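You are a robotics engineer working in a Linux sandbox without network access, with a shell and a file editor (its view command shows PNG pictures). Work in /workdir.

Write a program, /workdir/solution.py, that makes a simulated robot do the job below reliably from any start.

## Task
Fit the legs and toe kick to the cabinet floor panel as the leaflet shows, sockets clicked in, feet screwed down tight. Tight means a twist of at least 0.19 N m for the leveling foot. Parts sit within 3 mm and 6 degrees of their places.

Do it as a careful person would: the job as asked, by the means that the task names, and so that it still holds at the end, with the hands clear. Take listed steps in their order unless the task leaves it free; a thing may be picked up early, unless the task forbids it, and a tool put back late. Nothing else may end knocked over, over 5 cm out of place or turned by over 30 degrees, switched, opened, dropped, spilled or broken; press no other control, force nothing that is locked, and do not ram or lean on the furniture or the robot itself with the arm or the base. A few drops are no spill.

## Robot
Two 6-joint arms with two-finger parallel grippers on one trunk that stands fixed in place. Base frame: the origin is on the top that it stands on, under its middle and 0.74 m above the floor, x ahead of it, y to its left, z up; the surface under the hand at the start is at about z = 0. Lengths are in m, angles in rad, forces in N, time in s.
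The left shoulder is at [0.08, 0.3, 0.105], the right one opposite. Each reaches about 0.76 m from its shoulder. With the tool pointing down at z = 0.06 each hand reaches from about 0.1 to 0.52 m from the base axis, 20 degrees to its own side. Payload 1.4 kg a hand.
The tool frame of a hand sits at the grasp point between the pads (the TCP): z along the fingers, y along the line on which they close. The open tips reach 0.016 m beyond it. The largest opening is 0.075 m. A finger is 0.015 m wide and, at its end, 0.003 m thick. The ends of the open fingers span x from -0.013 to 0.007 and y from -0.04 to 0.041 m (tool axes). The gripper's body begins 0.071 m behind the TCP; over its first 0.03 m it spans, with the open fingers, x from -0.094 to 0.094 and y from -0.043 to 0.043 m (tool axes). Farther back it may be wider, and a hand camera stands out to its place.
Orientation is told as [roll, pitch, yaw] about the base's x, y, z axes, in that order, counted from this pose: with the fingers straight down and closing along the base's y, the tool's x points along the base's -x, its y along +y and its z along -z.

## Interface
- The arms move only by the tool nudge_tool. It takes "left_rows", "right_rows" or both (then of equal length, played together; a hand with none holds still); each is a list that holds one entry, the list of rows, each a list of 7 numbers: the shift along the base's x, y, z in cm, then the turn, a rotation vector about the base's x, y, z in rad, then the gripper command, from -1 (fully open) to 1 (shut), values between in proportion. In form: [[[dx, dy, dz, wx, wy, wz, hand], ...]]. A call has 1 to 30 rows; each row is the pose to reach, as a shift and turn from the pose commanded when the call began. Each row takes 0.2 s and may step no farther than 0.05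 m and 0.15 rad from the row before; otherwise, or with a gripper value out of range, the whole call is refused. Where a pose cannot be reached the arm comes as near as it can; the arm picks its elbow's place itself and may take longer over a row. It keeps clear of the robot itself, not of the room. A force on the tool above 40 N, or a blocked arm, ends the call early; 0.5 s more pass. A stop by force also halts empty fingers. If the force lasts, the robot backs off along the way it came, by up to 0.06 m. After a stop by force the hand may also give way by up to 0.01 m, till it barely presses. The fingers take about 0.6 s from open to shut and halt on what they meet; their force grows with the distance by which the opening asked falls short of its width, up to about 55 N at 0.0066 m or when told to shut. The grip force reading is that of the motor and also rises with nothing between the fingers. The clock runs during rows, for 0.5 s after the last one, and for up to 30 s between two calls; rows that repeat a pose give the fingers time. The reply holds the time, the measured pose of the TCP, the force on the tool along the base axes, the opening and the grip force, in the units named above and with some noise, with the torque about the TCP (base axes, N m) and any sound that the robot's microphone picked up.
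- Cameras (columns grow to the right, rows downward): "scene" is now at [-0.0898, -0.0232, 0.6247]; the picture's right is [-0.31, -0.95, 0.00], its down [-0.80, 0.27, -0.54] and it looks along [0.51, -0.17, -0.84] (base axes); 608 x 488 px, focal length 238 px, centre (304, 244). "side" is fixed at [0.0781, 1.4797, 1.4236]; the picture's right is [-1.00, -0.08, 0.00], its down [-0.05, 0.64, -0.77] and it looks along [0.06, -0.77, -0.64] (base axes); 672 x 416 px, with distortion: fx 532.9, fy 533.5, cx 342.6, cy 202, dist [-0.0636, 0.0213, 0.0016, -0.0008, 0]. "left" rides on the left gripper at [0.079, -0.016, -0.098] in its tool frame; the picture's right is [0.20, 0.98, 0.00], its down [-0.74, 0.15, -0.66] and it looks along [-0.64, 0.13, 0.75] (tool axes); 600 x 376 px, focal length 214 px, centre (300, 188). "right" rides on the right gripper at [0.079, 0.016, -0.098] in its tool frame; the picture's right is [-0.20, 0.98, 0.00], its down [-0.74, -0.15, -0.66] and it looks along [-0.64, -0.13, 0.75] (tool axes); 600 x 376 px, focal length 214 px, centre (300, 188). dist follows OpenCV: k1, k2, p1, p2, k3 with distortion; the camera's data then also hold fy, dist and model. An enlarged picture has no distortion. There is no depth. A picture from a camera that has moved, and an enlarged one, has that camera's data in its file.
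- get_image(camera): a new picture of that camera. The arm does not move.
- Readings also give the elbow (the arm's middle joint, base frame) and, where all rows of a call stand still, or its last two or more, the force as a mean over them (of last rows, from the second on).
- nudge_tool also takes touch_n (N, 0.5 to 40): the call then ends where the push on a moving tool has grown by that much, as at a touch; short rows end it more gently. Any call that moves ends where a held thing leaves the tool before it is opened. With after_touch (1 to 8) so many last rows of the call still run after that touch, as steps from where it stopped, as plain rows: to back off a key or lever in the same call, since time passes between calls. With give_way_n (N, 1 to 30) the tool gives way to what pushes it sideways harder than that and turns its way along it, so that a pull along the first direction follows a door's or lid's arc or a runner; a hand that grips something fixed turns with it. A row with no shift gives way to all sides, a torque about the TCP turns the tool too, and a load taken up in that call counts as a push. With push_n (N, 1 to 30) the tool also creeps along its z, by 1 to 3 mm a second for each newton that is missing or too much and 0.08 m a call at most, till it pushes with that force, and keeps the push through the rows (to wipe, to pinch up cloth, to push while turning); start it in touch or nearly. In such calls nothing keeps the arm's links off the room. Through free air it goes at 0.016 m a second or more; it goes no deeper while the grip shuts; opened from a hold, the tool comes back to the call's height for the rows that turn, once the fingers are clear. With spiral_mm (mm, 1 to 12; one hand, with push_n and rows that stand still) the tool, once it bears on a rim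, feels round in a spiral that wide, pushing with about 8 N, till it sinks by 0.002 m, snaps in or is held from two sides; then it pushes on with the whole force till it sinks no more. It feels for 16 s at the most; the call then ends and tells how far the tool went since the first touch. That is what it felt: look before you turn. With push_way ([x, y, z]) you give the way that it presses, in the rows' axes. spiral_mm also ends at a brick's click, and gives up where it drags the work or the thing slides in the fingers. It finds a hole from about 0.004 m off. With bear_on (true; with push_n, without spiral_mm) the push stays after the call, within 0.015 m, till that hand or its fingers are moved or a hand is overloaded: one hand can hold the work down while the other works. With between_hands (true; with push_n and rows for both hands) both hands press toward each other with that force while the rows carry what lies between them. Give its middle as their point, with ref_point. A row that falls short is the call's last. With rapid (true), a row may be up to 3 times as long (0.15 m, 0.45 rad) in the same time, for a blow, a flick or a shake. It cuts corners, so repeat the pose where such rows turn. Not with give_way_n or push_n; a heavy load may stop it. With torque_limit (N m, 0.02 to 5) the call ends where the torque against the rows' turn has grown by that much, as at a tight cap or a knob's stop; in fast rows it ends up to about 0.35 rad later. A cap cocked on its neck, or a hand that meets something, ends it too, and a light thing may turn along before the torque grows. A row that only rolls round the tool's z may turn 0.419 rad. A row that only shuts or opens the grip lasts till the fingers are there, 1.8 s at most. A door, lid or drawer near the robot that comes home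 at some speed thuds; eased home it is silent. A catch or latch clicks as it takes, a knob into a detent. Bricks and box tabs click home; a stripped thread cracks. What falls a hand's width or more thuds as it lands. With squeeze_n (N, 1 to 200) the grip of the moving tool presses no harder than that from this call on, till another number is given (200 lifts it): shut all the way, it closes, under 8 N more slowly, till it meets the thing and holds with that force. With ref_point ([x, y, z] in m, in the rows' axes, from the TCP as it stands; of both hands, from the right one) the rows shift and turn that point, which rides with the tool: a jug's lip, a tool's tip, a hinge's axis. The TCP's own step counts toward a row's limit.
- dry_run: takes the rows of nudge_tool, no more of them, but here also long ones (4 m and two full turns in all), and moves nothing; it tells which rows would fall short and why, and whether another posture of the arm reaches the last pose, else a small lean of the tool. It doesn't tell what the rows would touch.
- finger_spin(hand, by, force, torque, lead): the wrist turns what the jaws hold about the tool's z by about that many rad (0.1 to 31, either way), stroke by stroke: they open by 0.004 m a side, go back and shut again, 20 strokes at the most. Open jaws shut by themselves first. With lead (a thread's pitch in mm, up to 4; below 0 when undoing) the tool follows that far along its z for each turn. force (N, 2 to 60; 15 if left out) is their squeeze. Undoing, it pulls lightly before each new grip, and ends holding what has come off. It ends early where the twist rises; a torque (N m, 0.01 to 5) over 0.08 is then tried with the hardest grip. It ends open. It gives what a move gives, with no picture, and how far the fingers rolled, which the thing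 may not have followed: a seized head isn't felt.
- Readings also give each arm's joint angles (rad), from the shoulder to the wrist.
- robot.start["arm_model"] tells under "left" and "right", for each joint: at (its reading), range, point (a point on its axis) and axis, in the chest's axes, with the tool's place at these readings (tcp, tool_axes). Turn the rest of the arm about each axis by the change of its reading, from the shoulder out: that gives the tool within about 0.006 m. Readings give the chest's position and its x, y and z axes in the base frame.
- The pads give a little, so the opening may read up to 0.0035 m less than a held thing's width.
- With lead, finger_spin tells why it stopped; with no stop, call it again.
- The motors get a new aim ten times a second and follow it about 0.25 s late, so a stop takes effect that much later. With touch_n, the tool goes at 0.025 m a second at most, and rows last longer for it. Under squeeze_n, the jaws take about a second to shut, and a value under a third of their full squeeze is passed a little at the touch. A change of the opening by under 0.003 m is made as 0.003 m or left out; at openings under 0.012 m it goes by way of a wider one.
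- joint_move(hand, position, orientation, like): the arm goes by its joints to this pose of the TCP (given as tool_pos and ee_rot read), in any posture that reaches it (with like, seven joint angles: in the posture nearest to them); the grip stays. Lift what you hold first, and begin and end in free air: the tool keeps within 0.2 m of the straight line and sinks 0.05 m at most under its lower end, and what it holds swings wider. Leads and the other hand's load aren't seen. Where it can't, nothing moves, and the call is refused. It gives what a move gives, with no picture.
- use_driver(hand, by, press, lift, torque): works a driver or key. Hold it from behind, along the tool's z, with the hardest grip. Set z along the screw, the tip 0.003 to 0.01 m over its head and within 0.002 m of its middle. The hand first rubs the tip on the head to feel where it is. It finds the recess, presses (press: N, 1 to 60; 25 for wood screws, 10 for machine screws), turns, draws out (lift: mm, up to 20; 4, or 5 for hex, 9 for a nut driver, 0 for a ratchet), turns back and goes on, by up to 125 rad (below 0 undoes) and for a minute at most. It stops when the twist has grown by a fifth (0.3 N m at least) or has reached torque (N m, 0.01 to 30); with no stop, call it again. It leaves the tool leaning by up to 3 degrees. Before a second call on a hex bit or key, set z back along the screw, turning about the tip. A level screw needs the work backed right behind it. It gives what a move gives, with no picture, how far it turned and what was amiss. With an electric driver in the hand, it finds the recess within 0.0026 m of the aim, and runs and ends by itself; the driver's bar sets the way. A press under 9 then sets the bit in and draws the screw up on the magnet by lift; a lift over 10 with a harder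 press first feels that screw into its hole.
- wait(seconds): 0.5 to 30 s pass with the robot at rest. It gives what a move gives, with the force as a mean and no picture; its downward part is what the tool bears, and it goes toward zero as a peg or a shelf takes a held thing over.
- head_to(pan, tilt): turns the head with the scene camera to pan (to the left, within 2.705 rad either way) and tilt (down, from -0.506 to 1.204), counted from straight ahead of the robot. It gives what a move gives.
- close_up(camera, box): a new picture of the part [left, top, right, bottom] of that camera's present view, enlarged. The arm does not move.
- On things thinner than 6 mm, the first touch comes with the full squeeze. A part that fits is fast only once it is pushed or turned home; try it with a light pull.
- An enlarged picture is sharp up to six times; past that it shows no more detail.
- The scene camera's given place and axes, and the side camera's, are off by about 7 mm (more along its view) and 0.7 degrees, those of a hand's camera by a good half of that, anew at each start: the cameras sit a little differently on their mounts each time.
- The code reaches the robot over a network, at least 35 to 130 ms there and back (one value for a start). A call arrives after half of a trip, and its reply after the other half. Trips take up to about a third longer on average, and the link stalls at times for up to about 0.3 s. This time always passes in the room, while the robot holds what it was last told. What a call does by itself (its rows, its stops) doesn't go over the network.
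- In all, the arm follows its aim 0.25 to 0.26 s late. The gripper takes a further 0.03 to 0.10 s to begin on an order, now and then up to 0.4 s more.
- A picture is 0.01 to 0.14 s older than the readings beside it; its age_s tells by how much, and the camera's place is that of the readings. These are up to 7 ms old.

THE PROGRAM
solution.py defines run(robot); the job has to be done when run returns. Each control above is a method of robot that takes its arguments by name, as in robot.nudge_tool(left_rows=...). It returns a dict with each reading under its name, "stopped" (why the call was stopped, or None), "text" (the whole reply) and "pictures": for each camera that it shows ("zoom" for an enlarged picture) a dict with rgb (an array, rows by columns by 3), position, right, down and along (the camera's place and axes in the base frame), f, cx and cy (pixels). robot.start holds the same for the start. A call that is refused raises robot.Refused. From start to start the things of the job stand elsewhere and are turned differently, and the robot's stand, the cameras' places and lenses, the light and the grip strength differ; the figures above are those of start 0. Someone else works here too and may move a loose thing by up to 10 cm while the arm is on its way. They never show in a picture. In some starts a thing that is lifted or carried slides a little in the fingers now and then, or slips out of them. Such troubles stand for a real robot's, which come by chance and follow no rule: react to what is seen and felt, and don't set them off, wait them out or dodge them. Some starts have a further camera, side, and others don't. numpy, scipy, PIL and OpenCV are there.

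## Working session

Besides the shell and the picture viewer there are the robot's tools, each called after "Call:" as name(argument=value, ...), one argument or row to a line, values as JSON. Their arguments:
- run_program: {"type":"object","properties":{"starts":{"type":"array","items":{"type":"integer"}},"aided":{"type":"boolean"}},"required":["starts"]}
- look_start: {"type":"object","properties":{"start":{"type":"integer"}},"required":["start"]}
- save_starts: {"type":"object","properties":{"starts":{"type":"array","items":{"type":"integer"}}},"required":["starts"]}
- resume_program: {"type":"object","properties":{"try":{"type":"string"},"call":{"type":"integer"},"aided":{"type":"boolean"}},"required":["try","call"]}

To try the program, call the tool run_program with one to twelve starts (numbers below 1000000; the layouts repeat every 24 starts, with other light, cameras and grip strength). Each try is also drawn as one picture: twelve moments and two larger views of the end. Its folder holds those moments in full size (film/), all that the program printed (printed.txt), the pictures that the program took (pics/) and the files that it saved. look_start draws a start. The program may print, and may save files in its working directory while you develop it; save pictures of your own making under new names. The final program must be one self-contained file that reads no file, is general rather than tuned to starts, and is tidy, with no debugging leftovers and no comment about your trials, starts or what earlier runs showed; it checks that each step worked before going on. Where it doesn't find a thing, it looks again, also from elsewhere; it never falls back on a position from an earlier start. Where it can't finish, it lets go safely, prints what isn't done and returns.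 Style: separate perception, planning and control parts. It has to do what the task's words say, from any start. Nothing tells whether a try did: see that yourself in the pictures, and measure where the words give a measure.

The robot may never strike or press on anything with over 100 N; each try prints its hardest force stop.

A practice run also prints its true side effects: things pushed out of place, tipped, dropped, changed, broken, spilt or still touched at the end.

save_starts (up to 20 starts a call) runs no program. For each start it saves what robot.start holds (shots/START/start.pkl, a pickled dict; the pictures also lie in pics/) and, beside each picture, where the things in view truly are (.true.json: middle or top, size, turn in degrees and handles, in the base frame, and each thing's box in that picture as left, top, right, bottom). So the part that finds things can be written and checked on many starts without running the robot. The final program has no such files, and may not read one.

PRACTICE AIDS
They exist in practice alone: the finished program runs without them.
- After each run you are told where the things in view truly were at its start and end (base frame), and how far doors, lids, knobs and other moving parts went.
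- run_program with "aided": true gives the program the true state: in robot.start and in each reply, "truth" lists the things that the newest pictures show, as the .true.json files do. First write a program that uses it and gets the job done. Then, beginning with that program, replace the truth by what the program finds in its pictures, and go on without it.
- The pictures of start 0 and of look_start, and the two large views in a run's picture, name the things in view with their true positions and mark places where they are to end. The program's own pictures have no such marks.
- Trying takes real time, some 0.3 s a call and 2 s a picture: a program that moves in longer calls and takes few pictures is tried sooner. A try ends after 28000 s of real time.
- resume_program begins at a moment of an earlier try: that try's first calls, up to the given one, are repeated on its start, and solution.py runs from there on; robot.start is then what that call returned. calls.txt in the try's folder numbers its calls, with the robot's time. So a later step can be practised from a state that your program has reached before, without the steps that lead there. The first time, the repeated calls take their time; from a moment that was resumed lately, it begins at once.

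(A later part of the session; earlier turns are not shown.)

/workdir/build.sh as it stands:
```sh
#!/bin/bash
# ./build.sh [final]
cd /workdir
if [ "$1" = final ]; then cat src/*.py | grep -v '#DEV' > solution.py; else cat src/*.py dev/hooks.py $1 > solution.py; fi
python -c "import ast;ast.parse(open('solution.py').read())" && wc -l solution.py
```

```bash
cd /workdir && ./build.sh final && awk 'length>120' solution.py | wc -l; grep -nE "note\(|checkpoint|true_near|Logged|note_scene" solution.py; python -m pyflakes solution.py 2>&1 | head; sed -n 1,420p solution.py
```

```text
2490 solution.py
0
python3.13: No module named pyflakes
"""Fit sockets, clips, posts, toe kick and feet to a cabinet floor panel, in the leaflet's order.

Perception fits edge models of the parts to the hand cameras' pictures and feeds one Kalman filter
that holds the parts' poses and each arm's calibration.  Planning picks grips, hand-overs and paths.
Control moves the arms and makes each joint by sight and feel.
"""
import contextlib
import functools
import itertools
import re

import cv2
import numpy as np
from scipy.sparse.csgraph import dijkstra
from scipy.spatial import ConvexHull
from scipy.spatial.transform import Rotation

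MM = 0.001
DEG = np.pi / 180
X, Y, Z = np.eye(3)
TOOL_DOWN = np.diag([-1.0, 1.0, -1.0])
HANDS = ("left", "right")
MAX_OPENING = 0.075


class Setback(Exception):
    """A step did not work this time and may be tried again."""


class DeadEnd(Setback):
    """There is no plan, or the grip that the part is held with leads nowhere."""


class Stopped(Setback):
    """The robot ended a move early."""


# ======================================================================================
# Geometry
# ======================================================================================

def rot(vector):
    vector = np.asarray(vector, float)
    return Rotation.from_rotvec(vector.reshape(-1, 3)).as_matrix().reshape(vector.shape + (3,))


def rotvec(matrix):
    return Rotation.from_matrix(matrix.reshape(-1, 3, 3)).as_rotvec().reshape(matrix.shape[:-1])


def pose(rotation=np.eye(3), position=(0, 0, 0)):
    """A 4 x 4 transform, or a stack of them."""
    rotation, position = np.asarray(rotation, float), np.asarray(position, float)
    out = np.zeros(np.broadcast_shapes(rotation.shape[:-2], position.shape[:-1]) + (4, 4))
    out[..., :3, :3], out[..., :3, 3], out[..., 3, 3] = rotation, position, 1
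    return out


def shift(x=0.0, y=0.0, z=0.0):
    return pose(position=(x, y, z))


def raised(frames, height):
    return pose(position=np.multiply.outer(height, Z)) @ frames


def spin(angle):
    return pose(rot(np.multiply.outer(angle, Z)))


def inverse(frame):
    back = np.swapaxes(frame[..., :3, :3], -1, -2)
    return pose(back, -(back @ frame[..., :3, 3:])[..., 0])


def apply(frame, points):
    return np.asarray(points, float) @ np.swapaxes(frame[..., :3, :3], -1, -2) + frame[..., None, :3, 3]


def nudged(frame, step):
    """The frame shifted by step[:3] and turned about its own origin by step[3:], in its parent's axes."""
    return pose(rot(step[..., 3:]) @ frame[:3, :3], frame[:3, 3] + step[..., :3])


def difference(to, start):
    """The step for which nudged(start, step) is the frame 'to'."""
    turn = rotvec(to[..., :3, :3] @ np.swapaxes(start[..., :3, :3], -1, -2))
    return np.concatenate([to[..., :3, 3] - start[..., :3, 3], turn], axis=-1)


def length(vectors):
    return np.linalg.norm(vectors, axis=-1)


def wrapped(angle, period=2 * np.pi):
    return (angle + period / 2) % period - period / 2


def heading(frame):
    return np.arctan2(frame[1, 0], frame[0, 0])


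def lean(frame):
    return np.arccos(np.clip(frame[2, 2], -1, 1))


def nearest_rotation(matrix):
    u, _, vt = np.linalg.svd(matrix)
    return u @ vt


def variances(*sigmas):
    return np.diag(np.hstack(sigmas) ** 2)


def ring(radius, z, count=32, centre=(0, 0)):
    angle = np.arange(count) * 2 * np.pi / count
    return np.c_[centre[0] + radius * np.cos(angle), centre[1] + radius * np.sin(angle), np.full(count, z)]


def circle_edge(radius, z, count=32, centre=(0, 0)):
    """Edge samples, each a point and its tangent."""
    unit = ring(1.0, 0.0, count)
    return np.c_[ring(radius, z, count, centre), np.cross(Z, unit)]


def line_edge(start, end, spacing=4 * MM):
    start, run = np.asarray(start, float), np.subtract(end, start)
    count = max(2, int(round(length(run) / spacing)))
    along = (np.arange(count) + 0.5) / count
    return np.c_[start + along[:, None] * run, np.tile(run / length(run), (count, 1))]


def loop_edge(corners, spacing=4 * MM):
    return np.vstack([line_edge(corners[i - 1], corners[i], spacing) for i in range(len(corners))])


def rectangle(x0, x1, y0, y1, z):
    return np.array([(x0, y0, z), (x1, y0, z), (x1, y1, z), (x0, y1, z)])


class Solid:
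    """A convex body, for telling what hides what."""

    def __init__(self, corners):
        self.corners = np.asarray(corners, float)
        self.planes = np.unique(np.round(ConvexHull(self.corners).equations, 6), axis=0)

    def hides(self, eye, points, margin):
        """Which of the sight lines from the eye to the points pass through the body, grown by the margin."""
        normals = self.planes[:, :3]
        outside = normals @ eye + self.planes[:, 3] - margin
        rate = (points - eye) @ normals.T
        crossing = -outside / np.where(np.abs(rate) < 1e-12, 1e-12, rate)
        enter = np.where(rate < 0, crossing, 0).max(axis=1)
        leave = np.where(rate >= 0, crossing, 1).min(axis=1)
        return np.maximum(enter, 0) < np.minimum(leave, 1)

    def distance(self, points):
        return (points @ self.planes[:, :3].T + self.planes[:, 3]).max(axis=-1)


class Cylinder(Solid):
    def __init__(self, radius, low, high):
        super().__init__(np.vstack([ring(radius, low, 24), ring(radius, high, 24)]))
        self.radius, self.low, self.high = radius, low, high

    def distance(self, points):
        side = np.hypot(points[..., 0], points[..., 1]) - self.radius
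        end = np.maximum(self.low - points[..., 2], points[..., 2] - self.high)
        return np.hypot(np.maximum(side, 0), np.maximum(end, 0)) + np.minimum(np.maximum(side, end), 0)

    def outline(self, eye):
        """The two straight edges of the side, as seen from the eye."""
        spread = np.arccos(min(1.0, self.radius / max(np.hypot(eye[0], eye[1]), 1e-6)))
        angles = np.arctan2(eye[1], eye[0]) + np.array([-spread, spread])
        feet = self.radius * np.c_[np.cos(angles), np.sin(angles)]
        return np.vstack([line_edge((*foot, self.low), (*foot, self.high), 3 * MM) for foot in feet])

    def skin(self):
        heights = np.linspace(self.low, self.high, 2 + int((self.high - self.low) / 0.02))
        return np.vstack([ring(self.radius, z, 10) for z in heights])


class Box(Solid):
    def __init__(self, x0, x1, y0, y1, z0, z1):
        super().__init__(np.vstack([rectangle(x0, x1, y0, y1, z0), rectangle(x0, x1, y0, y1, z1)]))
        self.low, self.high = np.array([x0, y0, z0]), np.array([x1, y1, z1])

    def distance(self, points):
        beyond = np.maximum(self.low - points, points - self.high)
        return length(np.maximum(beyond, 0)) + np.minimum(beyond.max(axis=-1), 0)

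    def edges(self, spacing=4 * MM):
        uprights = [line_edge(a, b, spacing) for a, b in zip(self.corners[:4], self.corners[4:])]
        return np.vstack([loop_edge(self.corners[:4], spacing), loop_edge(self.corners[4:], spacing)] + uprights)

    def skin(self):
        return np.vstack([self.corners, self.edges(0.015)[:, :3]])


class Shape:
    """A part's solids and the edges that show in a picture, in the part's own frame."""

    def __init__(self, solids, edges=(), outlined=()):
        self.solids, self.edges, self.outlined = solids, np.vstack([np.zeros((0, 6)), *edges]), outlined
        self.corners = np.vstack([self.edges[:, :3]] + [solid.corners for solid in solids])
        self.middle = (self.corners.min(axis=0) + self.corners.max(axis=0)) / 2
        self.radius = length(self.corners - self.middle).max()

    def hides(self, eye, points, margin):
        hidden = np.zeros(len(points), bool)
        for solid in self.solids:
            hidden |= solid.hides(eye, points, margin)
        return hidden

    def edges_from(self, eye):
        edges = np.vstack([self.edges] + [cylinder.outline(eye) for cylinder in self.outlined])
        return edges[~self.hides(eye, edges[:, :3], -0.1 * MM)]

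    def distance(self, points):
        return np.min([solid.distance(points) for solid in self.solids], axis=0)

    def skin(self):
        return np.vstack([solid.skin() for solid in self.solids])


# ======================================================================================
# The parts, the fixtures and the gripper.  A part's origin is the middle of its underside.
# ======================================================================================

PANEL_TOP = 0.018
HOLES = [(0.055, 0.135), (0.055, -0.135), (-0.075, 0.135), (-0.075, -0.135)]  # kick side first
SOCKET_SPIGOT, SOCKET_FLANGE_TOP, SOCKET_HEIGHT = 0.010, 0.014, 0.038
BARREL = SOCKET_HEIGHT - SOCKET_FLANGE_TOP
FLANGE_TOP = PANEL_TOP + SOCKET_FLANGE_TOP - SOCKET_SPIGOT  # of a fitted socket, over the table
CLIP_SLOT, CLIP_FLOOR, CLIP_HEIGHT = 0.0438, 0.003, 0.030
POST_SPIGOT, POST_SHOULDER, POST_HEIGHT = 0.025, 0.082, 0.106
FOOT_HUB, FOOT_HEIGHT = 0.028, 0.040
THREAD_LENGTH, THREAD_PITCH = 0.009, 0.003
BOARD_LENGTH, BOARD_THICKNESS, BOARD_HEIGHT = 0.380, 0.012, 0.076
FIXTURE_FLOOR, STAND_DEPTH = 0.004, 0.020
BOARD_PLAY = 15 * DEG  # how far the board can tip in its stands
SHEET_RISE = np.array([0.149, 0.0, 0.262])
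FINGER_TIP = 0.019
PAD = np.array([-0.003, 0.0, 0.006])


def turned_shape(steps, rims, extra_edges=(), extra_solids=()):
    """A stack of cylinders (radius, low, high) with visible rims (radius, height)."""
    cylinders = [Cylinder(*step) for step in steps]
    edges = [circle_edge(radius, z, int(12 + 1200 * radius)) for radius, z in rims]
    return Shape(cylinders + list(extra_solids), edges + list(extra_edges), cylinders)


def socket_shapes():
    steps = [(0.0165, 0, SOCKET_SPIGOT), (0.027, SOCKET_SPIGOT, SOCKET_FLANGE_TOP),
             (0.020, SOCKET_FLANGE_TOP, SOCKET_HEIGHT)]
    rims = [(0.0163, 0), (0.027, 0.0098), (0.027, 0.0138), (0.0201, 0.0138), (0.0201, SOCKET_HEIGHT)]
    bore = loop_edge(ring(0.0143, SOCKET_HEIGHT, 6), 2.5 * MM)
    return turned_shape(steps, rims, [bore]), turned_shape(steps, rims)


def clip_shapes():
    steps, rims = [(0.0245, 0, 0.022)], [(0.0245, 0), (0.0245, 0.022), (0.0206, 0.022)]
    near, far, wall, half = 0.0335, 0.053, 0.003, 0.016
    solids = [Box(0.02, near, -0.008, 0.008, 0, 0.022), Box(near, far, -half, half, 0, CLIP_FLOOR),
              Box(near, near + wall, -half, half, 0, 0.029), Box(far - wall, far, -half, half, 0, 0.029)]
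    edges = [line_edge((x, -half, z), (x, half, z), 3 * MM)
             for x, z in [(near, CLIP_HEIGHT), (far, CLIP_HEIGHT), (far, 0), (far - wall, CLIP_FLOOR)]]
    for side in (-1, 1):
        edges += [line_edge((x, side * half, CLIP_FLOOR), (x, side * half, 0.026))
                  for x in (near, near + wall, far - wall, far)]
        edges += [line_edge((near, side * half, 0), (far, side * half, 0)),
                  line_edge((0.025, side * 0.008, 0.022), (near, side * 0.008, 0.022))]
    return turned_shape(steps, rims, edges, solids), turned_shape(steps, rims)


def post_shapes():
    steps = [(0.018, POST_SPIGOT, POST_SHOULDER - MM), (0.0057, POST_SHOULDER, POST_HEIGHT - MM)]
    rims = [(0.018, 0.0252), (0.018, POST_SHOULDER - MM), (0.017, POST_SHOULDER), (0.0049, POST_HEIGHT)]
    corners = ring(0.0139, 0.0, 6)
    spigot = [loop_edge(corners, 2.5 * MM)] + [line_edge(c, c + 0.02 * Z, 3 * MM) for c in corners]
    whole = turned_shape(steps, rims, spigot, [Cylinder(0.0119, 0, POST_SPIGOT)])
    return whole, turned_shape(steps, rims)


def foot_shapes():
    shape = turned_shape([(0.018, 0, FOOT_HUB), (0.027, FOOT_HUB, FOOT_HEIGHT - 1.5 * MM)],
                         [(0.0178, 0), (0.027, FOOT_HUB), (0.0261, FOOT_HEIGHT)])
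    return shape, shape


def board_shapes():
    inset = 0.22 * MM  # its eased edges make it look a little smaller than it is
    half_thickness, half_length = BOARD_THICKNESS / 2 - inset, BOARD_LENGTH / 2 - inset
    box = Box(-half_thickness, half_thickness, -half_length, half_length, inset, BOARD_HEIGHT - inset)
    shape = Shape([box], [box.edges()])
    return shape, shape


def panel_shapes():
    box = Box(-0.12, 0.12, -0.19, 0.19, 0, PANEL_TOP)
    label = loop_edge(rectangle(0.0992, 0.119, -0.1, 0.1, PANEL_TOP))
    holes = [circle_edge(0.0173, PANEL_TOP, 36, hole) for hole in HOLES]
    return Shape([box], [loop_edge(box.corners[4:]), label] + holes), Shape([box], [label])


def leaflet_shapes():
    """The leaflet's stand; its origin is the middle of the sheet's lower edge and it leans toward +x."""
    sheet = 0.002 * Z + np.outer([-0.21, 0.21, 0.21, -0.21], Y) + np.outer([0, 0, 1, 1], SHEET_RISE)
    shape = Shape([Solid(np.vstack([sheet, rectangle(0.002, 0.19, -0.21, 0.21, 0)]))], [loop_edge(sheet, 6 * MM)])
    return shape, shape


class Kind:
    """What is known of a sort of part.

    The probe is the share of its shape that looks the same however the part is turned; the period is the turn
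    after which all of it does.  It is gripped across this width and at this height; rise is how far the hand
    keeps above it, or it above its seat, to be clear.  It is pushed home with one of the forces after the other.
    """

    def __init__(self, name, shapes, count, period, width=None, grip_height=None, rise=0.045, forces=(12, 20)):
        self.name, self.count, self.period = name, count, period
        self.shape, self.probe = shapes
        self.width, self.grip_height, self.rise, self.forces = width, grip_height, rise, forces


SOCKET = Kind("leg socket", socket_shapes(), 4, np.pi / 3, 0.040, 0.032, forces=(28, 33, 37))
CLIP = Kind("kick board clip", clip_shapes(), 2, 2 * np.pi, 0.049, 0.017)
POST = Kind("leg post", post_shapes(), 4, np.pi / 3, 0.036, 0.066, rise=0.065)
FOOT = Kind("leveling foot", foot_shapes(), 4, 10 * DEG, 0.054, 0.034, rise=0.038, forces=(7, 12))
BOARD = Kind("toe kick board", board_shapes(), 1, np.pi, BOARD_THICKNESS, 0.055, forces=(8, 12))
PANEL = Kind("floor panel", panel_shapes(), 1, 2 * np.pi)
LEAFLET = Kind("leaflet", leaflet_shapes(), 1, 2 * np.pi)
KINDS = (PANEL, BOARD, LEAFLET, SOCKET, CLIP, POST, FOOT)

STANDS = {POST: Shape([Cylinder(0.044, -FIXTURE_FLOOR, 0.016)]),
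          BOARD: Shape([Box(-0.027, 0.027, y - 0.03, y + 0.03, -FIXTURE_FLOOR, STAND_DEPTH) for y in (-0.12, 0.12)])}
MAST = Shape([Cylinder(0.055, 0, 0.1), Cylinder(0.04, 0.1, 0.6)])
ARM_BASE = Shape([Cylinder(0.055, -0.1, 0.15), Box(-0.044, 0.044, -0.107, 0.107, -0.1, 0.03)])
TABLE = Shape([Box(-1, 1, -1, 1, -0.1, 0)])
SURROUNDINGS = Shape([Box(-1, 1, -1, -0.74, 0, 1), Box(-1, 1, 0.74, 1, 0, 1), Box(-1, -0.2, -1, 1, 0, 1)])
UNSEEN = Shape([Box(-1, 1, -1, 1, -1, 0.12)])

ENDS = np.array([0, np.pi])
BOARD_END = Box(-BOARD_THICKNESS / 2, BOARD_THICKNESS / 2, BOARD_LENGTH / 2 - 0.04, BOARD_LENGTH / 2, 0, BOARD_HEIGHT)

FINGER_TINT = np.array([1.1, 1.0, 0.88])  # their grey in the workshop's warm light
FINGER_SECTIONS = [(FINGER_TIP, -0.004, 0.003), (-0.008, -0.029, 0.007), (-0.033, -0.05, 0.017),
                   (-0.05, -0.071, 0.024), (-0.071, -0.089, 0.024)]  # height, back edge, thickness
FINGER_OUTLINE = np.array([(-28.6, 0.7, -9.4), (-5.7, -0.1, 15.1), (5.0, 1.9, 18.8), (5.1, 7.6, -12.3),
                           (5.5, 22.1, -47.6)]) * MM


def finger_shape(side):
    """The finger on the tool's +y or -y side, with the origin on its pad."""
    cuts = [rectangle(back, 0.006, 0, side * thickness, z) for z, back, thickness in FINGER_SECTIONS]
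    return Shape([Solid(np.vstack(pair)) for pair in zip(cuts, cuts[1:])])


def finger_edges(opening, eye):
    """The outlines of both fingers as the hand's camera sees them, in the tool's axes about the eye."""
    edges = []
    for side in (-1, 1):
        outline = FINGER_OUTLINE * (1, side, 1) + side * opening / 2 * Y - eye
        outline = outline if side * outline[0, 1] > 4 * MM else outline[2:]
        edges += [line_edge(a, b, 2 * MM) for a, b in zip(outline, outline[1:])]
    return Shape([], edges)


def finger_patches(opening):
    """Points in the tool's frame on the faces of both fingers that the hand's camera sees."""
    heights = np.linspace(-0.02, -0.045, 8)
    front = [(0.0055, 0.003 - share * (0.3 * z + 0.004), z) for z in heights for share in (0, 0.5, 1)]
    inner = [(x, 0, z) for z in heights for x in (0, -0.007, -0.014)]
    return np.vstack([np.multiply(front + inner, (1, side, 1)) + side * opening / 2 * Y for side in (-1, 1)])


def hand_spheres(opening):
    """Centres in the tool's frame and radii of spheres that fill the fingers, the gripper's body and the camera."""
    finger = [(0.016, 0.0025, (-0.003, 0.004)), (0.006, 0.003, (-0.011, 0.003)),
              (-0.004, 0.004, (-0.02, -0.009, 0.002)), (-0.017, 0.006, (-0.029, -0.015, 0.0)),
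              (-0.033, 0.0095, (-0.04, -0.022, -0.004)), (-0.052, 0.013, (-0.056, -0.034, -0.007)),
              (-0.065, 0.011, (-0.08,))]
    camera = [(0.083, -0.105), (0.055, -0.125), (0.02, -0.135)]
    spheres = [(x, side * (opening / 2 + 0.9 * r), z, r) for z, r, xs in finger for x in xs for side in (-1, 1)]
    spheres += [(x, y, -0.087, 0.023) for x in (-0.073, -0.044, -0.015) for y in (-0.027, 0, 0.027)]
    spheres += [(-0.044, 0, z, 0.036) for z in (-0.12, -0.15, -0.18)]
    spheres += [(x, y, z, 0.021) for x, z in camera for y in (-0.014, 0.014)]
    return np.array(spheres)


FINGERS = {side: finger_shape(side) for side in (-1, 1)}
PALM = Shape([Box(-0.094, 0.007, -0.05, 0.05, -0.11, -0.062)])


# ======================================================================================
# Kinematics
# ======================================================================================

class Chain:
    """The six joints of one arm: a turning base, three parallel hinges, a wrist swing and a roll."""

    JOINTS = [0, 1, 3, 4, 5, 6]
    LEVEL = np.array([0, 0, np.pi / 2, 0, np.pi / 2, 0])
    MASSES = np.array([1.3, 0.9, 0.3, 0.35, 0.7])

    def __init__(self, model, chest):
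        self.limits = np.array(model["range"])[self.JOINTS]
        self.start = self.zero = np.array(model["at"])[self.JOINTS]
        self.points = np.array(model["point"])[self.JOINTS] + chest
        self.axes = np.array(model["axis"])[self.JOINTS]
        self.axes /= length(self.axes)[:, None]
        self.tool = pose(nearest_rotation(np.transpose(model["tool_axes"])), np.add(model["tcp"], chest))
        tool, axes, points = self.frames(self.LEVEL)
        self.zero, self.points, self.axes = self.LEVEL, points, np.round(axes)
        self.tool = pose(np.round(tool[:3, :3]), tool[:3, 3])
        self.base = points[0, :2]
```

Call:
run_program(
  starts=[157,158,159,160,161,162,163,164,165,166,167,168],
)

```text
start 157: the program ran to its end; ended at 1530 s after 928 calls; force stops 0; side effects: none; picture: runs/059_start157/film.png
truly, at the start (base frame, m): leg post middle [0.16, -0.475, 0.057], turned -90.0 degrees; leg post middle [0.23, -0.475, 0.057], turned -90.0 degrees; leg post middle [0.3, -0.475, 0.057], turned -90.0 degrees; leg post middle [0.37, -0.475, 0.057], turned -90.0 degrees; kick board clip middle [0.455, 0.108, 0.015], turned -90.0 degrees; kick board clip middle [0.309, 0.221, 0.015], turned -114.0 degrees; toe kick board middle [0.315, 0.03, 0.042], turned 0.0 degrees; leg socket middle [0.135, 0.103, 0.019], turned -75.0 degrees; leveling foot middle [0.063, -0.488, 0.02], turned -101.0 degrees; leg socket middle [0.032, 0.125, 0.019], turned -95.0 degrees; leveling foot middle [0.126, -0.616, 0.02], turned -91.0 degrees; leg socket middle [0.253, 0.101, 0.019], turned -86.0 degrees; leveling foot middle [0.294, -0.568, 0.02], turned -92.0 degrees; leg socket middle [0.137, 0.193, 0.019], turned -55.0 degrees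; leveling foot middle [0.29, -0.666, 0.02], turned -72.0 degrees; cabinet base leaflet middle [0.56, -0.306, 0.133], turned -94.0 degrees
truly, at the end (base frame, m): leg post middle [0.174, -0.355, 0.075], turned -152.0 degrees; leg post middle [0.175, -0.084, 0.075], turned 26.0 degrees; leg post middle [0.305, -0.085, 0.075], turned -28.0 degrees; leg post middle [0.305, -0.355, 0.075], turned -27.0 degrees; kick board clip middle [0.319, -0.355, 0.038], turned -90.0 degrees; kick board clip middle [0.32, -0.085, 0.038], turned -90.0 degrees; toe kick board middle [0.35, -0.221, 0.062], turned 90.0 degrees; leg socket middle [0.305, -0.085, 0.027], turned -91.0 degrees; leveling foot middle [0.175, -0.084, 0.124], turned -13.0 degrees; leg socket middle [0.305, -0.355, 0.027], turned 30.0 degrees; leveling foot middle [0.305, -0.355, 0.124], turned -83.0 degrees; leg socket middle [0.174, -0.354, 0.027], turned 150.0 degrees; leveling foot middle [0.305, -0.085, 0.124], turned 3.0 degrees; leg socket middle [0.175, -0.084, 0.027], turned -151.0 degrees; leveling foot middle [0.174, -0.355, 0.124], turned 10.0 degrees; cabinet floor panel middle [0.25, -0.22, 0.009], turned -90.0 degrees
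Setback: the leg socket is not where it was
Setback: the toe kick board doesn't sit in its place
All parts are fitted and the feet are tight.

start 158: the program ran to its end; ended at 1386 s after 842 calls; force stops 0; side effects: none; picture: runs/059_start158/film.png
truly, at the start (base frame, m): leg post middle [0.21, -0.425, 0.057], turned -90.0 degrees; leg post middle [0.28, -0.425, 0.057], turned -90.0 degrees; leg post middle [0.35, -0.425, 0.057], turned -90.0 degrees; leg post middle [0.42, -0.425, 0.057], turned -90.0 degrees; kick board clip middle [0.422, 0.165, 0.015], turned -64.0 degrees; kick board clip middle [0.453, 0.268, 0.015], turned -117.0 degrees; toe kick board middle [0.365, 0.08, 0.042], turned 0.0 degrees; leg socket middle [0.116, 0.038, 0.019], turned -128.0 degrees; leveling foot middle [0.197, -0.497, 0.02], turned -94.0 degrees; leg socket middle [0.175, 0.164, 0.019], turned -82.0 degrees; leveling foot middle [0.206, -0.611, 0.02], turned -104.0 degrees; leg socket middle [0.294, 0.154, 0.019], turned -79.0 degrees; leveling foot middle [0.4, -0.548, 0.02], turned -96.0 degrees; leg socket middle [0.302, 0.283, 0.019], turned -74.0 degrees; leveling foot middle [0.31, -0.568, 0.02], turned -78.0 degrees; screw box middle [0.358, -0.891, 0.238], turned -86.0 degrees
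truly, at the end (base frame, m): leg post middle [0.225, -0.305, 0.075], turned -32.0 degrees; leg post middle [0.225, -0.035, 0.075], turned 27.0 degrees; leg post middle [0.355, -0.305, 0.075], turned -92.0 degrees; leg post middle [0.355, -0.035, 0.075], turned -27.0 degrees; kick board clip middle [0.37, -0.305, 0.038], turned -90.0 degrees; kick board clip middle [0.37, -0.035, 0.038], turned -90.0 degrees; toe kick board middle [0.4, -0.171, 0.062], turned 90.0 degrees; leg socket middle [0.225, -0.305, 0.027], turned -154.0 degrees; leveling foot middle [0.225, -0.305, 0.124], turned -10.0 degrees; leg socket middle [0.355, -0.305, 0.027], turned 150.0 degrees; leveling foot middle [0.225, -0.035, 0.124], turned -56.0 degrees; leg socket middle [0.225, -0.035, 0.027], turned -150.0 degrees; leveling foot middle [0.355, -0.305, 0.124], turned -111.0 degrees; leg socket middle [0.355, -0.035, 0.027], turned -91.0 degrees; leveling foot middle [0.355, -0.035, 0.124], turned 13.0 degrees; cabinet floor panel middle [0.3, -0.17, 0.009], turned -90.0 degrees
All parts are fitted and the feet are tight.

start 159: the program ran to its end; ended at 1484 s after 878 calls; force stops 0; side effects: none; picture: runs/059_start159/film.png
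truly, at the start (base frame, m): leg post middle [0.21, -0.425, 0.057], turned -90.0 degrees; leg post middle [0.28, -0.425, 0.057], turned -90.0 degrees; leg post middle [0.35, -0.425, 0.057], turned -90.0 degrees; leg post middle [0.42, -0.425, 0.057], turned -90.0 degrees; kick board clip middle [0.462, 0.178, 0.015], turned -89.0 degrees; kick board clip middle [0.475, 0.248, 0.015], turned -92.0 degrees; toe kick board middle [0.365, 0.08, 0.042], turned 0.0 degrees; leg socket middle [0.156, 0.151, 0.019], turned -108.0 degrees; leveling foot middle [0.112, -0.494, 0.02], turned -96.0 degrees; leg socket middle [0.193, 0.245, 0.019], turned -103.0 degrees; leveling foot middle [0.155, -0.598, 0.02], turned -43.0 degrees; leg socket middle [0.276, 0.163, 0.019], turned -68.0 degrees; leveling foot middle [0.253, -0.517, 0.02], turned -92.0 degrees; leg socket middle [0.281, 0.275, 0.019], turned -92.0 degrees; leveling foot middle [0.374, -0.569, 0.02], turned -76.0 degrees; screw box middle [0.358, -0.891, 0.238], turned -86.0 degrees
truly, at the end (base frame, m): leg post middle [0.226, -0.305, 0.075], turned -30.0 degrees; leg post middle [0.226, -0.035, 0.075], turned 29.0 degrees; leg post middle [0.356, -0.305, 0.075], turned -88.0 degrees; leg post middle [0.356, -0.035, 0.075], turned -28.0 degrees; kick board clip middle [0.371, -0.304, 0.038], turned -90.0 degrees; kick board clip middle [0.37, -0.034, 0.038], turned -90.0 degrees; toe kick board middle [0.401, -0.17, 0.062], turned 90.0 degrees; leg socket middle [0.226, -0.305, 0.027], turned -31.0 degrees; leveling foot middle [0.226, -0.305, 0.124], turned 42.0 degrees; leg socket middle [0.225, -0.035, 0.027], turned -150.0 degrees; leveling foot middle [0.226, -0.035, 0.124], turned 18.0 degrees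; leg socket middle [0.356, -0.305, 0.027], turned -151.0 degrees; leveling foot middle [0.356, -0.035, 0.124], turned 32.0 degrees; leg socket middle [0.355, -0.035, 0.027], turned -151.0 degrees; leveling foot middle [0.356, -0.305, 0.124], turned -80.0 degrees; cabinet floor panel middle [0.301, -0.17, 0.009], turned -90.0 degrees
Setback: the leg socket is not where it was
Setback: stopped in row 3 (right hand): the held thing left the tool; the commanded pose is now the
All parts are fitted and the feet are tight.

start 160: the program ran to its end; ended at 1505 s after 902 calls; force stops 0; side effects: none; picture: runs/059_start160/film.png
truly, at the start (base frame, m): leg post middle [0.16, -0.475, 0.057], turned -90.0 degrees; leg post middle [0.23, -0.475, 0.057], turned -90.0 degrees; leg post middle [0.3, -0.475, 0.057], turned -90.0 degrees; leg post middle [0.37, -0.475, 0.057], turned -90.0 degrees; kick board clip middle [0.363, 0.116, 0.015], turned -63.0 degrees; kick board clip middle [0.305, 0.253, 0.015], turned -99.0 degrees; toe kick board middle [0.315, 0.03, 0.042], turned 0.0 degrees; leg socket middle [0.141, 0.096, 0.019], turned -102.0 degrees; leveling foot middle [0.139, -0.574, 0.02], turned -91.0 degrees; leg socket middle [0.037, 0.129, 0.019], turned -78.0 degrees; leveling foot middle [0.027, -0.514, 0.02], turned -108.0 degrees; leg socket middle [0.226, 0.106, 0.019], turned -69.0 degrees; leveling foot middle [0.276, -0.562, 0.02], turned -80.0 degrees; leg socket middle [0.196, 0.195, 0.019], turned -36.0 degrees; leveling foot middle [0.335, -0.666, 0.02], turned -59.0 degrees; cabinet base leaflet middle [0.554, -0.342, 0.133], turned -86.0 degrees
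truly, at the end (base frame, m): leg post middle [0.174, -0.355, 0.075], turned -155.0 degrees; leg post middle [0.175, -0.085, 0.075], turned 28.0 degrees; leg post middle [0.305, -0.085, 0.075], turned -28.0 degrees; leg post middle [0.305, -0.354, 0.075], turned -89.0 degrees; kick board clip middle [0.319, -0.355, 0.038], turned -90.0 degrees; kick board clip middle [0.319, -0.085, 0.038], turned -90.0 degrees; toe kick board middle [0.35, -0.219, 0.062], turned 90.0 degrees; leg socket middle [0.305, -0.085, 0.027], turned -151.0 degrees; leveling foot middle [0.175, -0.085, 0.124], turned 17.0 degrees; leg socket middle [0.174, -0.355, 0.027], turned 149.0 degrees; leveling foot middle [0.174, -0.355, 0.124], turned -10.0 degrees; leg socket middle [0.305, -0.355, 0.027], turned -150.0 degrees; leveling foot middle [0.305, -0.085, 0.124], turned 42.0 degrees; leg socket middle [0.175, -0.085, 0.027], turned -30.0 degrees; leveling foot middle [0.305, -0.354, 0.124], turned 28.0 degrees; cabinet floor panel middle [0.25, -0.22, 0.009], turned -90.0 degrees
All parts are fitted and the feet are tight.

start 161: the program ran to its end; ended at 1421 s after 854 calls; force stops 0; side effects: none; picture: runs/059_start161/film.png
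truly, at the start (base frame, m): leg post middle [0.21, -0.425, 0.057], turned -90.0 degrees; leg post middle [0.28, -0.425, 0.057], turned -90.0 degrees; leg post middle [0.35, -0.425, 0.057], turned -90.0 degrees; leg post middle [0.42, -0.425, 0.057], turned -90.0 degrees; kick board clip middle [0.395, 0.156, 0.015], turned -97.0 degrees; kick board clip middle [0.392, 0.267, 0.015], turned -59.0 degrees; toe kick board middle [0.358, 0.081, 0.042], turned 0.0 degrees; leg socket middle [0.103, 0.127, 0.019], turned -85.0 degrees; leveling foot middle [0.092, -0.483, 0.02], turned -65.0 degrees; leg socket middle [0.159, 0.225, 0.019], turned -58.0 degrees; leveling foot middle [0.205, -0.631, 0.02], turned -114.0 degrees; leg socket middle [0.293, 0.163, 0.019], turned -74.0 degrees; leveling foot middle [0.3, -0.506, 0.02], turned -72.0 degrees; leg socket middle [0.263, 0.275, 0.019], turned -44.0 degrees; leveling foot middle [0.334, -0.632, 0.02], turned -37.0 degrees; screw box middle [0.359, -0.89, 0.298], turned -88.0 degrees
truly, at the end (base frame, m): leg post middle [0.225, -0.034, 0.075], turned -33.0 degrees; leg post middle [0.354, -0.305, 0.075], turned -29.0 degrees; leg post middle [0.224, -0.305, 0.075], turned -87.0 degrees; leg post middle [0.355, -0.035, 0.075], turned -26.0 degrees; kick board clip middle [0.369, -0.305, 0.038], turned -90.0 degrees; kick board clip middle [0.37, -0.035, 0.038], turned -90.0 degrees; toe kick board middle [0.4, -0.17, 0.062], turned 90.0 degrees; leg socket middle [0.355, -0.035, 0.027], turned -150.0 degrees; leveling foot middle [0.225, -0.305, 0.124], turned 77.0 degrees; leg socket middle [0.224, -0.304, 0.027], turned 91.0 degrees; leveling foot middle [0.225, -0.034, 0.124], turned -50.0 degrees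; leg socket middle [0.354, -0.305, 0.027], turned 149.0 degrees; leveling foot middle [0.355, -0.035, 0.124], turned 82.0 degrees; leg socket middle [0.225, -0.034, 0.027], turned -90.0 degrees; leveling foot middle [0.355, -0.305, 0.124], turned -37.0 degrees; cabinet floor panel middle [0.299, -0.17, 0.009], turned -90.0 degrees
Setback: the leg post is not where it was
All parts are fitted and the feet are tight.

start 162: the program ran to its end; ended at 1529 s after 924 calls; force stops 0; side effects: none; picture: runs/059_start162/film.png
truly, at the start (base frame, m): leg post middle [0.16, -0.475, 0.057], turned -90.0 degrees; leg post middle [0.23, -0.475, 0.057], turned -90.0 degrees; leg post middle [0.3, -0.475, 0.057], turned -90.0 degrees; leg post middle [0.37, -0.475, 0.057], turned -90.0 degrees; kick board clip middle [0.358, 0.113, 0.015], turned -115.0 degrees; kick board clip middle [0.411, 0.21, 0.015], turned -103.0 degrees; toe kick board middle [0.315, 0.03, 0.042], turned 0.0 degrees; leg socket middle [0.147, 0.112, 0.019], turned -76.0 degrees; leveling foot middle [0.103, -0.56, 0.02], turned -127.0 degrees; leg socket middle [0.053, 0.12, 0.019], turned -115.0 degrees; leveling foot middle [0.147, -0.65, 0.02], turned -85.0 degrees; leg socket middle [0.248, 0.111, 0.019], turned -66.0 degrees; leveling foot middle [0.344, -0.592, 0.02], turned -68.0 degrees; leg socket middle [0.243, 0.192, 0.019], turned -82.0 degrees; leveling foot middle [0.221, -0.677, 0.02], turned -84.0 degrees; cabinet base leaflet middle [0.551, -0.255, 0.133], turned -95.0 degrees
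truly, at the end (base frame, m): leg post middle [0.175, -0.354, 0.075], turned -152.0 degrees; leg post middle [0.304, -0.084, 0.075], turned -26.0 degrees; leg post middle [0.174, -0.084, 0.075], turned 28.0 degrees; leg post middle [0.305, -0.354, 0.075], turned -86.0 degrees; kick board clip middle [0.319, -0.354, 0.038], turned -90.0 degrees; kick board clip middle [0.319, -0.084, 0.038], turned -90.0 degrees; toe kick board middle [0.35, -0.219, 0.062], turned 90.0 degrees; leg socket middle [0.305, -0.354, 0.027], turned -150.0 degrees; leveling foot middle [0.174, -0.084, 0.124], turned -54.0 degrees; leg socket middle [0.175, -0.355, 0.027], turned -90.0 degrees; leveling foot middle [0.305, -0.354, 0.124], turned -68.0 degrees; leg socket middle [0.174, -0.085, 0.027], turned -91.0 degrees; leveling foot middle [0.304, -0.084, 0.124], turned 7.0 degrees; leg socket middle [0.304, -0.084, 0.027], turned -30.0 degrees; leveling foot middle [0.175, -0.354, 0.124], turned 8.0 degrees; cabinet floor panel middle [0.249, -0.219, 0.009], turned -90.0 degrees
Setback: the leveling foot can't be found
Setback: the toe kick board doesn't sit in its place
All parts are fitted and the feet are tight.

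start 163: the program ran to its end; ended at 1427 s after 884 calls; force stops 0; side effects: none; picture: runs/059_start163/film.png
truly, at the start (base frame, m): leg post middle [0.21, -0.425, 0.057], turned -90.0 degrees; leg post middle [0.28, -0.425, 0.057], turned -90.0 degrees; leg post middle [0.35, -0.425, 0.057], turned -90.0 degrees; leg post middle [0.42, -0.425, 0.057], turned -90.0 degrees; kick board clip middle [0.383, 0.165, 0.015], turned -85.0 degrees; kick board clip middle [0.512, 0.181, 0.015], turned -62.0 degrees; toe kick board middle [0.365, 0.08, 0.042], turned 0.0 degrees; leg socket middle [0.113, 0.142, 0.019], turned -79.0 degrees; leveling foot middle [0.129, -0.51, 0.02], turned -110.0 degrees; leg socket middle [0.159, 0.227, 0.019], turned -53.0 degrees; leveling foot middle [0.17, -0.633, 0.02], turned -88.0 degrees; leg socket middle [0.292, 0.165, 0.019], turned -68.0 degrees; leveling foot middle [0.321, -0.508, 0.02], turned -81.0 degrees; leg socket middle [0.256, 0.298, 0.019], turned -45.0 degrees; leveling foot middle [0.245, -0.632, 0.02], turned -96.0 degrees; screw box middle [0.359, -0.89, 0.298], turned -88.0 degrees
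truly, at the end (base frame, m): leg post middle [0.225, -0.305, 0.075], turned 25.0 degrees; leg post middle [0.225, -0.035, 0.075], turned -33.0 degrees; leg post middle [0.355, -0.305, 0.075], turned -86.0 degrees; leg post middle [0.355, -0.035, 0.075], turned -27.0 degrees; kick board clip middle [0.37, -0.035, 0.038], turned -89.0 degrees; kick board clip middle [0.37, -0.305, 0.038], turned -90.0 degrees; toe kick board middle [0.4, -0.171, 0.062], turned 90.0 degrees; leg socket middle [0.355, -0.305, 0.027], turned 90.0 degrees; leveling foot middle [0.225, -0.305, 0.124], turned 25.0 degrees; leg socket middle [0.225, -0.305, 0.027], turned -31.0 degrees; leveling foot middle [0.225, -0.035, 0.124], turned -31.0 degrees; leg socket middle [0.225, -0.035, 0.027], turned -150.0 degrees; leveling foot middle [0.355, -0.035, 0.124], turned 33.0 degrees; leg socket middle [0.355, -0.035, 0.027], turned -150.0 degrees; leveling foot middle [0.355, -0.305, 0.124], turned -97.0 degrees; cabinet floor panel middle [0.3, -0.17, 0.009], turned -90.0 degrees
Setback: the leg socket is not where it was
All parts are fitted and the feet are tight.

start 164: the program ran to its end; ended at 1505 s after 956 calls; force stops 0; side effects: none; picture: runs/059_start164/film.png
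truly, at the start (base frame, m): leg post middle [0.16, -0.475, 0.057], turned -90.0 degrees; leg post middle [0.23, -0.475, 0.057], turned -90.0 degrees; leg post middle [0.3, -0.475, 0.057], turned -90.0 degrees; leg post middle [0.37, -0.475, 0.057], turned -90.0 degrees; kick board clip middle [0.37, 0.11, 0.015], turned -72.0 degrees; kick board clip middle [0.4, 0.235, 0.015], turned -104.0 degrees; toe kick board middle [0.315, 0.03, 0.042], turned 0.0 degrees; leg socket middle [0.032, 0.094, 0.019], turned -111.0 degrees; leveling foot middle [0.125, -0.563, 0.02], turned -98.0 degrees; leg socket middle [0.15, 0.24, 0.019], turned -77.0 degrees; leveling foot middle [0.041, -0.634, 0.02], turned -103.0 degrees; leg socket middle [0.236, 0.106, 0.019], turned -74.0 degrees; leveling foot middle [0.348, -0.583, 0.02], turned -77.0 degrees; leg socket middle [0.147, 0.126, 0.019], turned -48.0 degrees; leveling foot middle [0.233, -0.651, 0.02], turned -33.0 degrees; cabinet base leaflet middle [0.57, -0.233, 0.133], turned -92.0 degrees
truly, at the end (base frame, m): leg post middle [0.173, -0.355, 0.075], turned -89.0 degrees; leg post middle [0.174, -0.085, 0.075], turned 28.0 degrees; leg post middle [0.304, -0.085, 0.075], turned -28.0 degrees; leg post middle [0.303, -0.355, 0.075], turned -26.0 degrees; kick board clip middle [0.319, -0.086, 0.038], turned -90.0 degrees; kick board clip middle [0.318, -0.356, 0.038], turned -90.0 degrees; toe kick board middle [0.349, -0.221, 0.062], turned 90.0 degrees; leg socket middle [0.303, -0.355, 0.027], turned -30.0 degrees; leveling foot middle [0.174, -0.085, 0.124], turned 34.0 degrees; leg socket middle [0.174, -0.085, 0.027], turned -92.0 degrees; leveling foot middle [0.173, -0.355, 0.124], turned -14.0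 degrees; leg socket middle [0.304, -0.085, 0.027], turned -90.0 degrees; leveling foot middle [0.304, -0.085, 0.124], turned 58.0 degrees; leg socket middle [0.173, -0.355, 0.027], turned 150.0 degrees; leveling foot middle [0.303, -0.355, 0.124], turned -23.0 degrees; cabinet floor panel middle [0.249, -0.22, 0.009], turned -90.0 degrees
Setback: the leg socket is not where it was
All parts are fitted and the feet are tight.

start 165: the program ran to its end; ended at 1348 s after 820 calls; force stops 0; side effects: none; picture: runs/059_start165/film.png
truly, at the start (base frame, m): leg post middle [0.21, -0.425, 0.057], turned -90.0 degrees; leg post middle [0.28, -0.425, 0.057], turned -90.0 degrees; leg post middle [0.35, -0.425, 0.057], turned -90.0 degrees; leg post middle [0.42, -0.425, 0.057], turned -90.0 degrees; kick board clip middle [0.385, 0.166, 0.015], turned -123.0 degrees; kick board clip middle [0.386, 0.273, 0.015], turned -110.0 degrees; toe kick board middle [0.365, 0.08, 0.042], turned 0.0 degrees; leg socket middle [0.124, 0.049, 0.019], turned -74.0 degrees; leveling foot middle [0.121, -0.454, 0.02], turned -79.0 degrees; leg socket middle [0.174, 0.184, 0.019], turned -100.0 degrees; leveling foot middle [0.098, -0.595, 0.02], turned -83.0 degrees; leg socket middle [0.288, 0.16, 0.019], turned -79.0 degrees; leveling foot middle [0.389, -0.535, 0.02], turned -53.0 degrees; leg socket middle [0.289, 0.272, 0.019], turned -29.0 degrees; leveling foot middle [0.223, -0.539, 0.02], turned -43.0 degrees; screw box middle [0.358, -0.891, 0.238], turned -86.0 degrees
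truly, at the end (base frame, m): leg post middle [0.225, -0.305, 0.075], turned -91.0 degrees; leg post middle [0.224, -0.035, 0.075], turned -31.0 degrees; leg post middle [0.354, -0.035, 0.075], turned -27.0 degrees; leg post middle [0.355, -0.305, 0.075], turned -87.0 degrees; kick board clip middle [0.369, -0.305, 0.038], turned -90.0 degrees; kick board clip middle [0.369, -0.035, 0.038], turned -89.0 degrees; toe kick board middle [0.399, -0.17, 0.062], turned 90.0 degrees; leg socket middle [0.355, -0.305, 0.027], turned -150.0 degrees; leveling foot middle [0.225, -0.305, 0.124], turned -55.0 degrees; leg socket middle [0.224, -0.035, 0.027], turned -149.0 degrees; leveling foot middle [0.224, -0.035, 0.124], turned -9.0 degrees; leg socket middle [0.225, -0.305, 0.027], turned 151.0 degrees; leveling foot middle [0.354, -0.035, 0.124], turned 85.0 degrees; leg socket middle [0.354, -0.035, 0.027], turned -91.0 degrees; leveling foot middle [0.355, -0.305, 0.124], turned -45.0 degrees; cabinet floor panel middle [0.299, -0.17, 0.009], turned -90.0 degrees
Setback: the leg socket is not where it was
All parts are fitted and the feet are tight.

start 166: the program ran to its end; ended at 1411 s after 883 calls; force stops 0; side effects: none; picture: runs/059_start166/film.png
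truly, at the start (base frame, m): leg post middle [0.21, -0.425, 0.057], turned -90.0 degrees; leg post middle [0.28, -0.425, 0.057], turned -90.0 degrees; leg post middle [0.35, -0.425, 0.057], turned -90.0 degrees; leg post middle [0.42, -0.425, 0.057], turned -90.0 degrees; kick board clip middle [0.443, 0.16, 0.015], turned -68.0 degrees; kick board clip middle [0.402, 0.253, 0.015], turned -117.0 degrees; toe kick board middle [0.365, 0.08, 0.042], turned 0.0 degrees; leg socket middle [0.099, 0.079, 0.019], turned -68.0 degrees; leveling foot middle [0.141, -0.493, 0.02], turned -99.0 degrees; leg socket middle [0.158, 0.208, 0.019], turned -102.0 degrees; leveling foot middle [0.188, -0.616, 0.02], turned -72.0 degrees; leg socket middle [0.294, 0.158, 0.019], turned -85.0 degrees; leveling foot middle [0.292, -0.508, 0.02], turned -77.0 degrees; leg socket middle [0.264, 0.241, 0.019], turned -58.0 degrees; leveling foot middle [0.389, -0.548, 0.02], turned -57.0 degrees; screw box middle [0.358, -0.891, 0.238], turned -86.0 degrees
truly, at the end (base frame, m): leg post middle [0.225, -0.305, 0.075], turned -35.0 degrees; leg post middle [0.224, -0.035, 0.075], turned -36.0 degrees; leg post middle [0.355, -0.305, 0.075], turned -87.0 degrees; leg post middle [0.354, -0.035, 0.075], turned -26.0 degrees; kick board clip middle [0.369, -0.305, 0.038], turned -90.0 degrees; kick board clip middle [0.369, -0.035, 0.038], turned -90.0 degrees; toe kick board middle [0.4, -0.17, 0.062], turned 90.0 degrees; leg socket middle [0.355, -0.305, 0.027], turned -30.0 degrees; leveling foot middle [0.225, -0.305, 0.124], turned 38.0 degrees; leg socket middle [0.225, -0.305, 0.027], turned -31.0 degrees; leveling foot middle [0.225, -0.034, 0.124], turned -27.0 degrees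; leg socket middle [0.224, -0.035, 0.027], turned -93.0 degrees; leveling foot middle [0.355, -0.035, 0.124], turned 35.0 degrees; leg socket middle [0.354, -0.035, 0.027], turned -90.0 degrees; leveling foot middle [0.355, -0.305, 0.124], turned -83.0 degrees; cabinet floor panel middle [0.299, -0.17, 0.009], turned -90.0 degrees
All parts are fitted and the feet are tight.

start 167: the program ran to its end; ended at 1394 s after 865 calls; force stops 0; side effects: none; picture: runs/059_start167/film.png
truly, at the start (base frame, m): leg post middle [0.21, -0.425, 0.057], turned -90.0 degrees; leg post middle [0.28, -0.425, 0.057], turned -90.0 degrees; leg post middle [0.35, -0.425, 0.057], turned -90.0 degrees; leg post middle [0.42, -0.425, 0.057], turned -90.0 degrees; kick board clip middle [0.483, 0.17, 0.015], turned -86.0 degrees; kick board clip middle [0.516, 0.259, 0.015], turned -86.0 degrees; toe kick board middle [0.365, 0.08, 0.042], turned 0.0 degrees; leg socket middle [0.19, 0.174, 0.019], turned -99.0 degrees; leveling foot middle [0.084, -0.509, 0.02], turned -65.0 degrees; leg socket middle [0.088, 0.123, 0.019], turned -64.0 degrees; leveling foot middle [0.146, -0.627, 0.02], turned -45.0 degrees; leg socket middle [0.293, 0.159, 0.019], turned -74.0 degrees; leveling foot middle [0.248, -0.512, 0.02], turned -76.0 degrees; leg socket middle [0.271, 0.275, 0.019], turned -89.0 degrees; leveling foot middle [0.352, -0.536, 0.02], turned -41.0 degrees; screw box middle [0.358, -0.891, 0.238], turned -86.0 degrees
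truly, at the end (base frame, m): leg post middle [0.224, -0.305, 0.075], turned -95.0 degrees; leg post middle [0.225, -0.035, 0.075], turned 26.0 degrees; leg post middle [0.355, -0.305, 0.075], turned -87.0 degrees; leg post middle [0.355, -0.035, 0.075], turned -27.0 degrees; kick board clip middle [0.369, -0.305, 0.038], turned -90.0 degrees; kick board clip middle [0.37, -0.035, 0.038], turned -90.0 degrees; toe kick board middle [0.4, -0.17, 0.062], turned 90.0 degrees; leg socket middle [0.355, -0.305, 0.027], turned 149.0 degrees; leveling foot middle [0.224, -0.305, 0.124], turned 80.0 degrees; leg socket middle [0.225, -0.305, 0.027], turned 89.0 degrees; leveling foot middle [0.225, -0.035, 0.124], turned 22.0 degrees; leg socket middle [0.225, -0.035, 0.027], turned -93.0 degrees; leveling foot middle [0.355, -0.035, 0.124], turned 37.0 degrees; leg socket middle [0.355, -0.035, 0.027], turned -151.0 degrees; leveling foot middle [0.355, -0.305, 0.124], turned -67.0 degrees; cabinet floor panel middle [0.3, -0.17, 0.009], turned -90.0 degrees
Setback: the kick board clip is not where it was
All parts are fitted and the feet are tight.

start 168: the program ran to its end; ended at 1482 s after 917 calls; force stops 0; side effects: none; picture: runs/059_start168/film.png
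truly, at the start (base frame, m): leg post middle [0.21, -0.425, 0.057], turned -90.0 degrees; leg post middle [0.28, -0.425, 0.057], turned -90.0 degrees; leg post middle [0.35, -0.425, 0.057], turned -90.0 degrees; leg post middle [0.42, -0.425, 0.057], turned -90.0 degrees; kick board clip middle [0.378, 0.135, 0.015], turned -83.0 degrees; kick board clip middle [0.415, 0.277, 0.015], turned -80.0 degrees; toe kick board middle [0.365, 0.08, 0.042], turned 0.0 degrees; leg socket middle [0.184, 0.14, 0.019], turned -96.0 degrees; leveling foot middle [0.099, -0.442, 0.02], turned -119.0 degrees; leg socket middle [0.146, 0.218, 0.019], turned -83.0 degrees; leveling foot middle [0.138, -0.596, 0.02], turned -50.0 degrees; leg socket middle [0.268, 0.155, 0.019], turned -68.0 degrees; leveling foot middle [0.275, -0.509, 0.02], turned -80.0 degrees; leg socket middle [0.248, 0.296, 0.019], turned -22.0 degrees; leveling foot middle [0.387, -0.517, 0.02], turned -59.0 degrees; screw box middle [0.358, -0.891, 0.238], turned -86.0 degrees
truly, at the end (base frame, m): leg post middle [0.226, -0.305, 0.075], turned -97.0 degrees; leg post middle [0.224, -0.035, 0.075], turned -34.0 degrees; leg post middle [0.356, -0.304, 0.075], turned -87.0 degrees; leg post middle [0.354, -0.034, 0.075], turned -26.0 degrees; kick board clip middle [0.371, -0.305, 0.038], turned -90.0 degrees; kick board clip middle [0.369, -0.034, 0.038], turned -90.0 degrees; toe kick board middle [0.4, -0.169, 0.062], turned 90.0 degrees; leg socket middle [0.356, -0.304, 0.027], turned 149.0 degrees; leveling foot middle [0.226, -0.305, 0.124], turned -104.0 degrees; leg socket middle [0.226, -0.305, 0.027], turned -157.0 degrees; leveling foot middle [0.356, -0.304, 0.124], turned 64.0 degrees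; leg socket middle [0.224, -0.035, 0.027], turned -91.0 degrees; leveling foot middle [0.354, -0.034, 0.124], turned 28.0 degrees; leg socket middle [0.354, -0.034, 0.027], turned -150.0 degrees; leveling foot middle [0.224, -0.035, 0.124], turned 52.0 degrees; cabinet floor panel middle [0.3, -0.17, 0.009], turned -90.0 degrees
All parts are fitted and the feet are tight.
```

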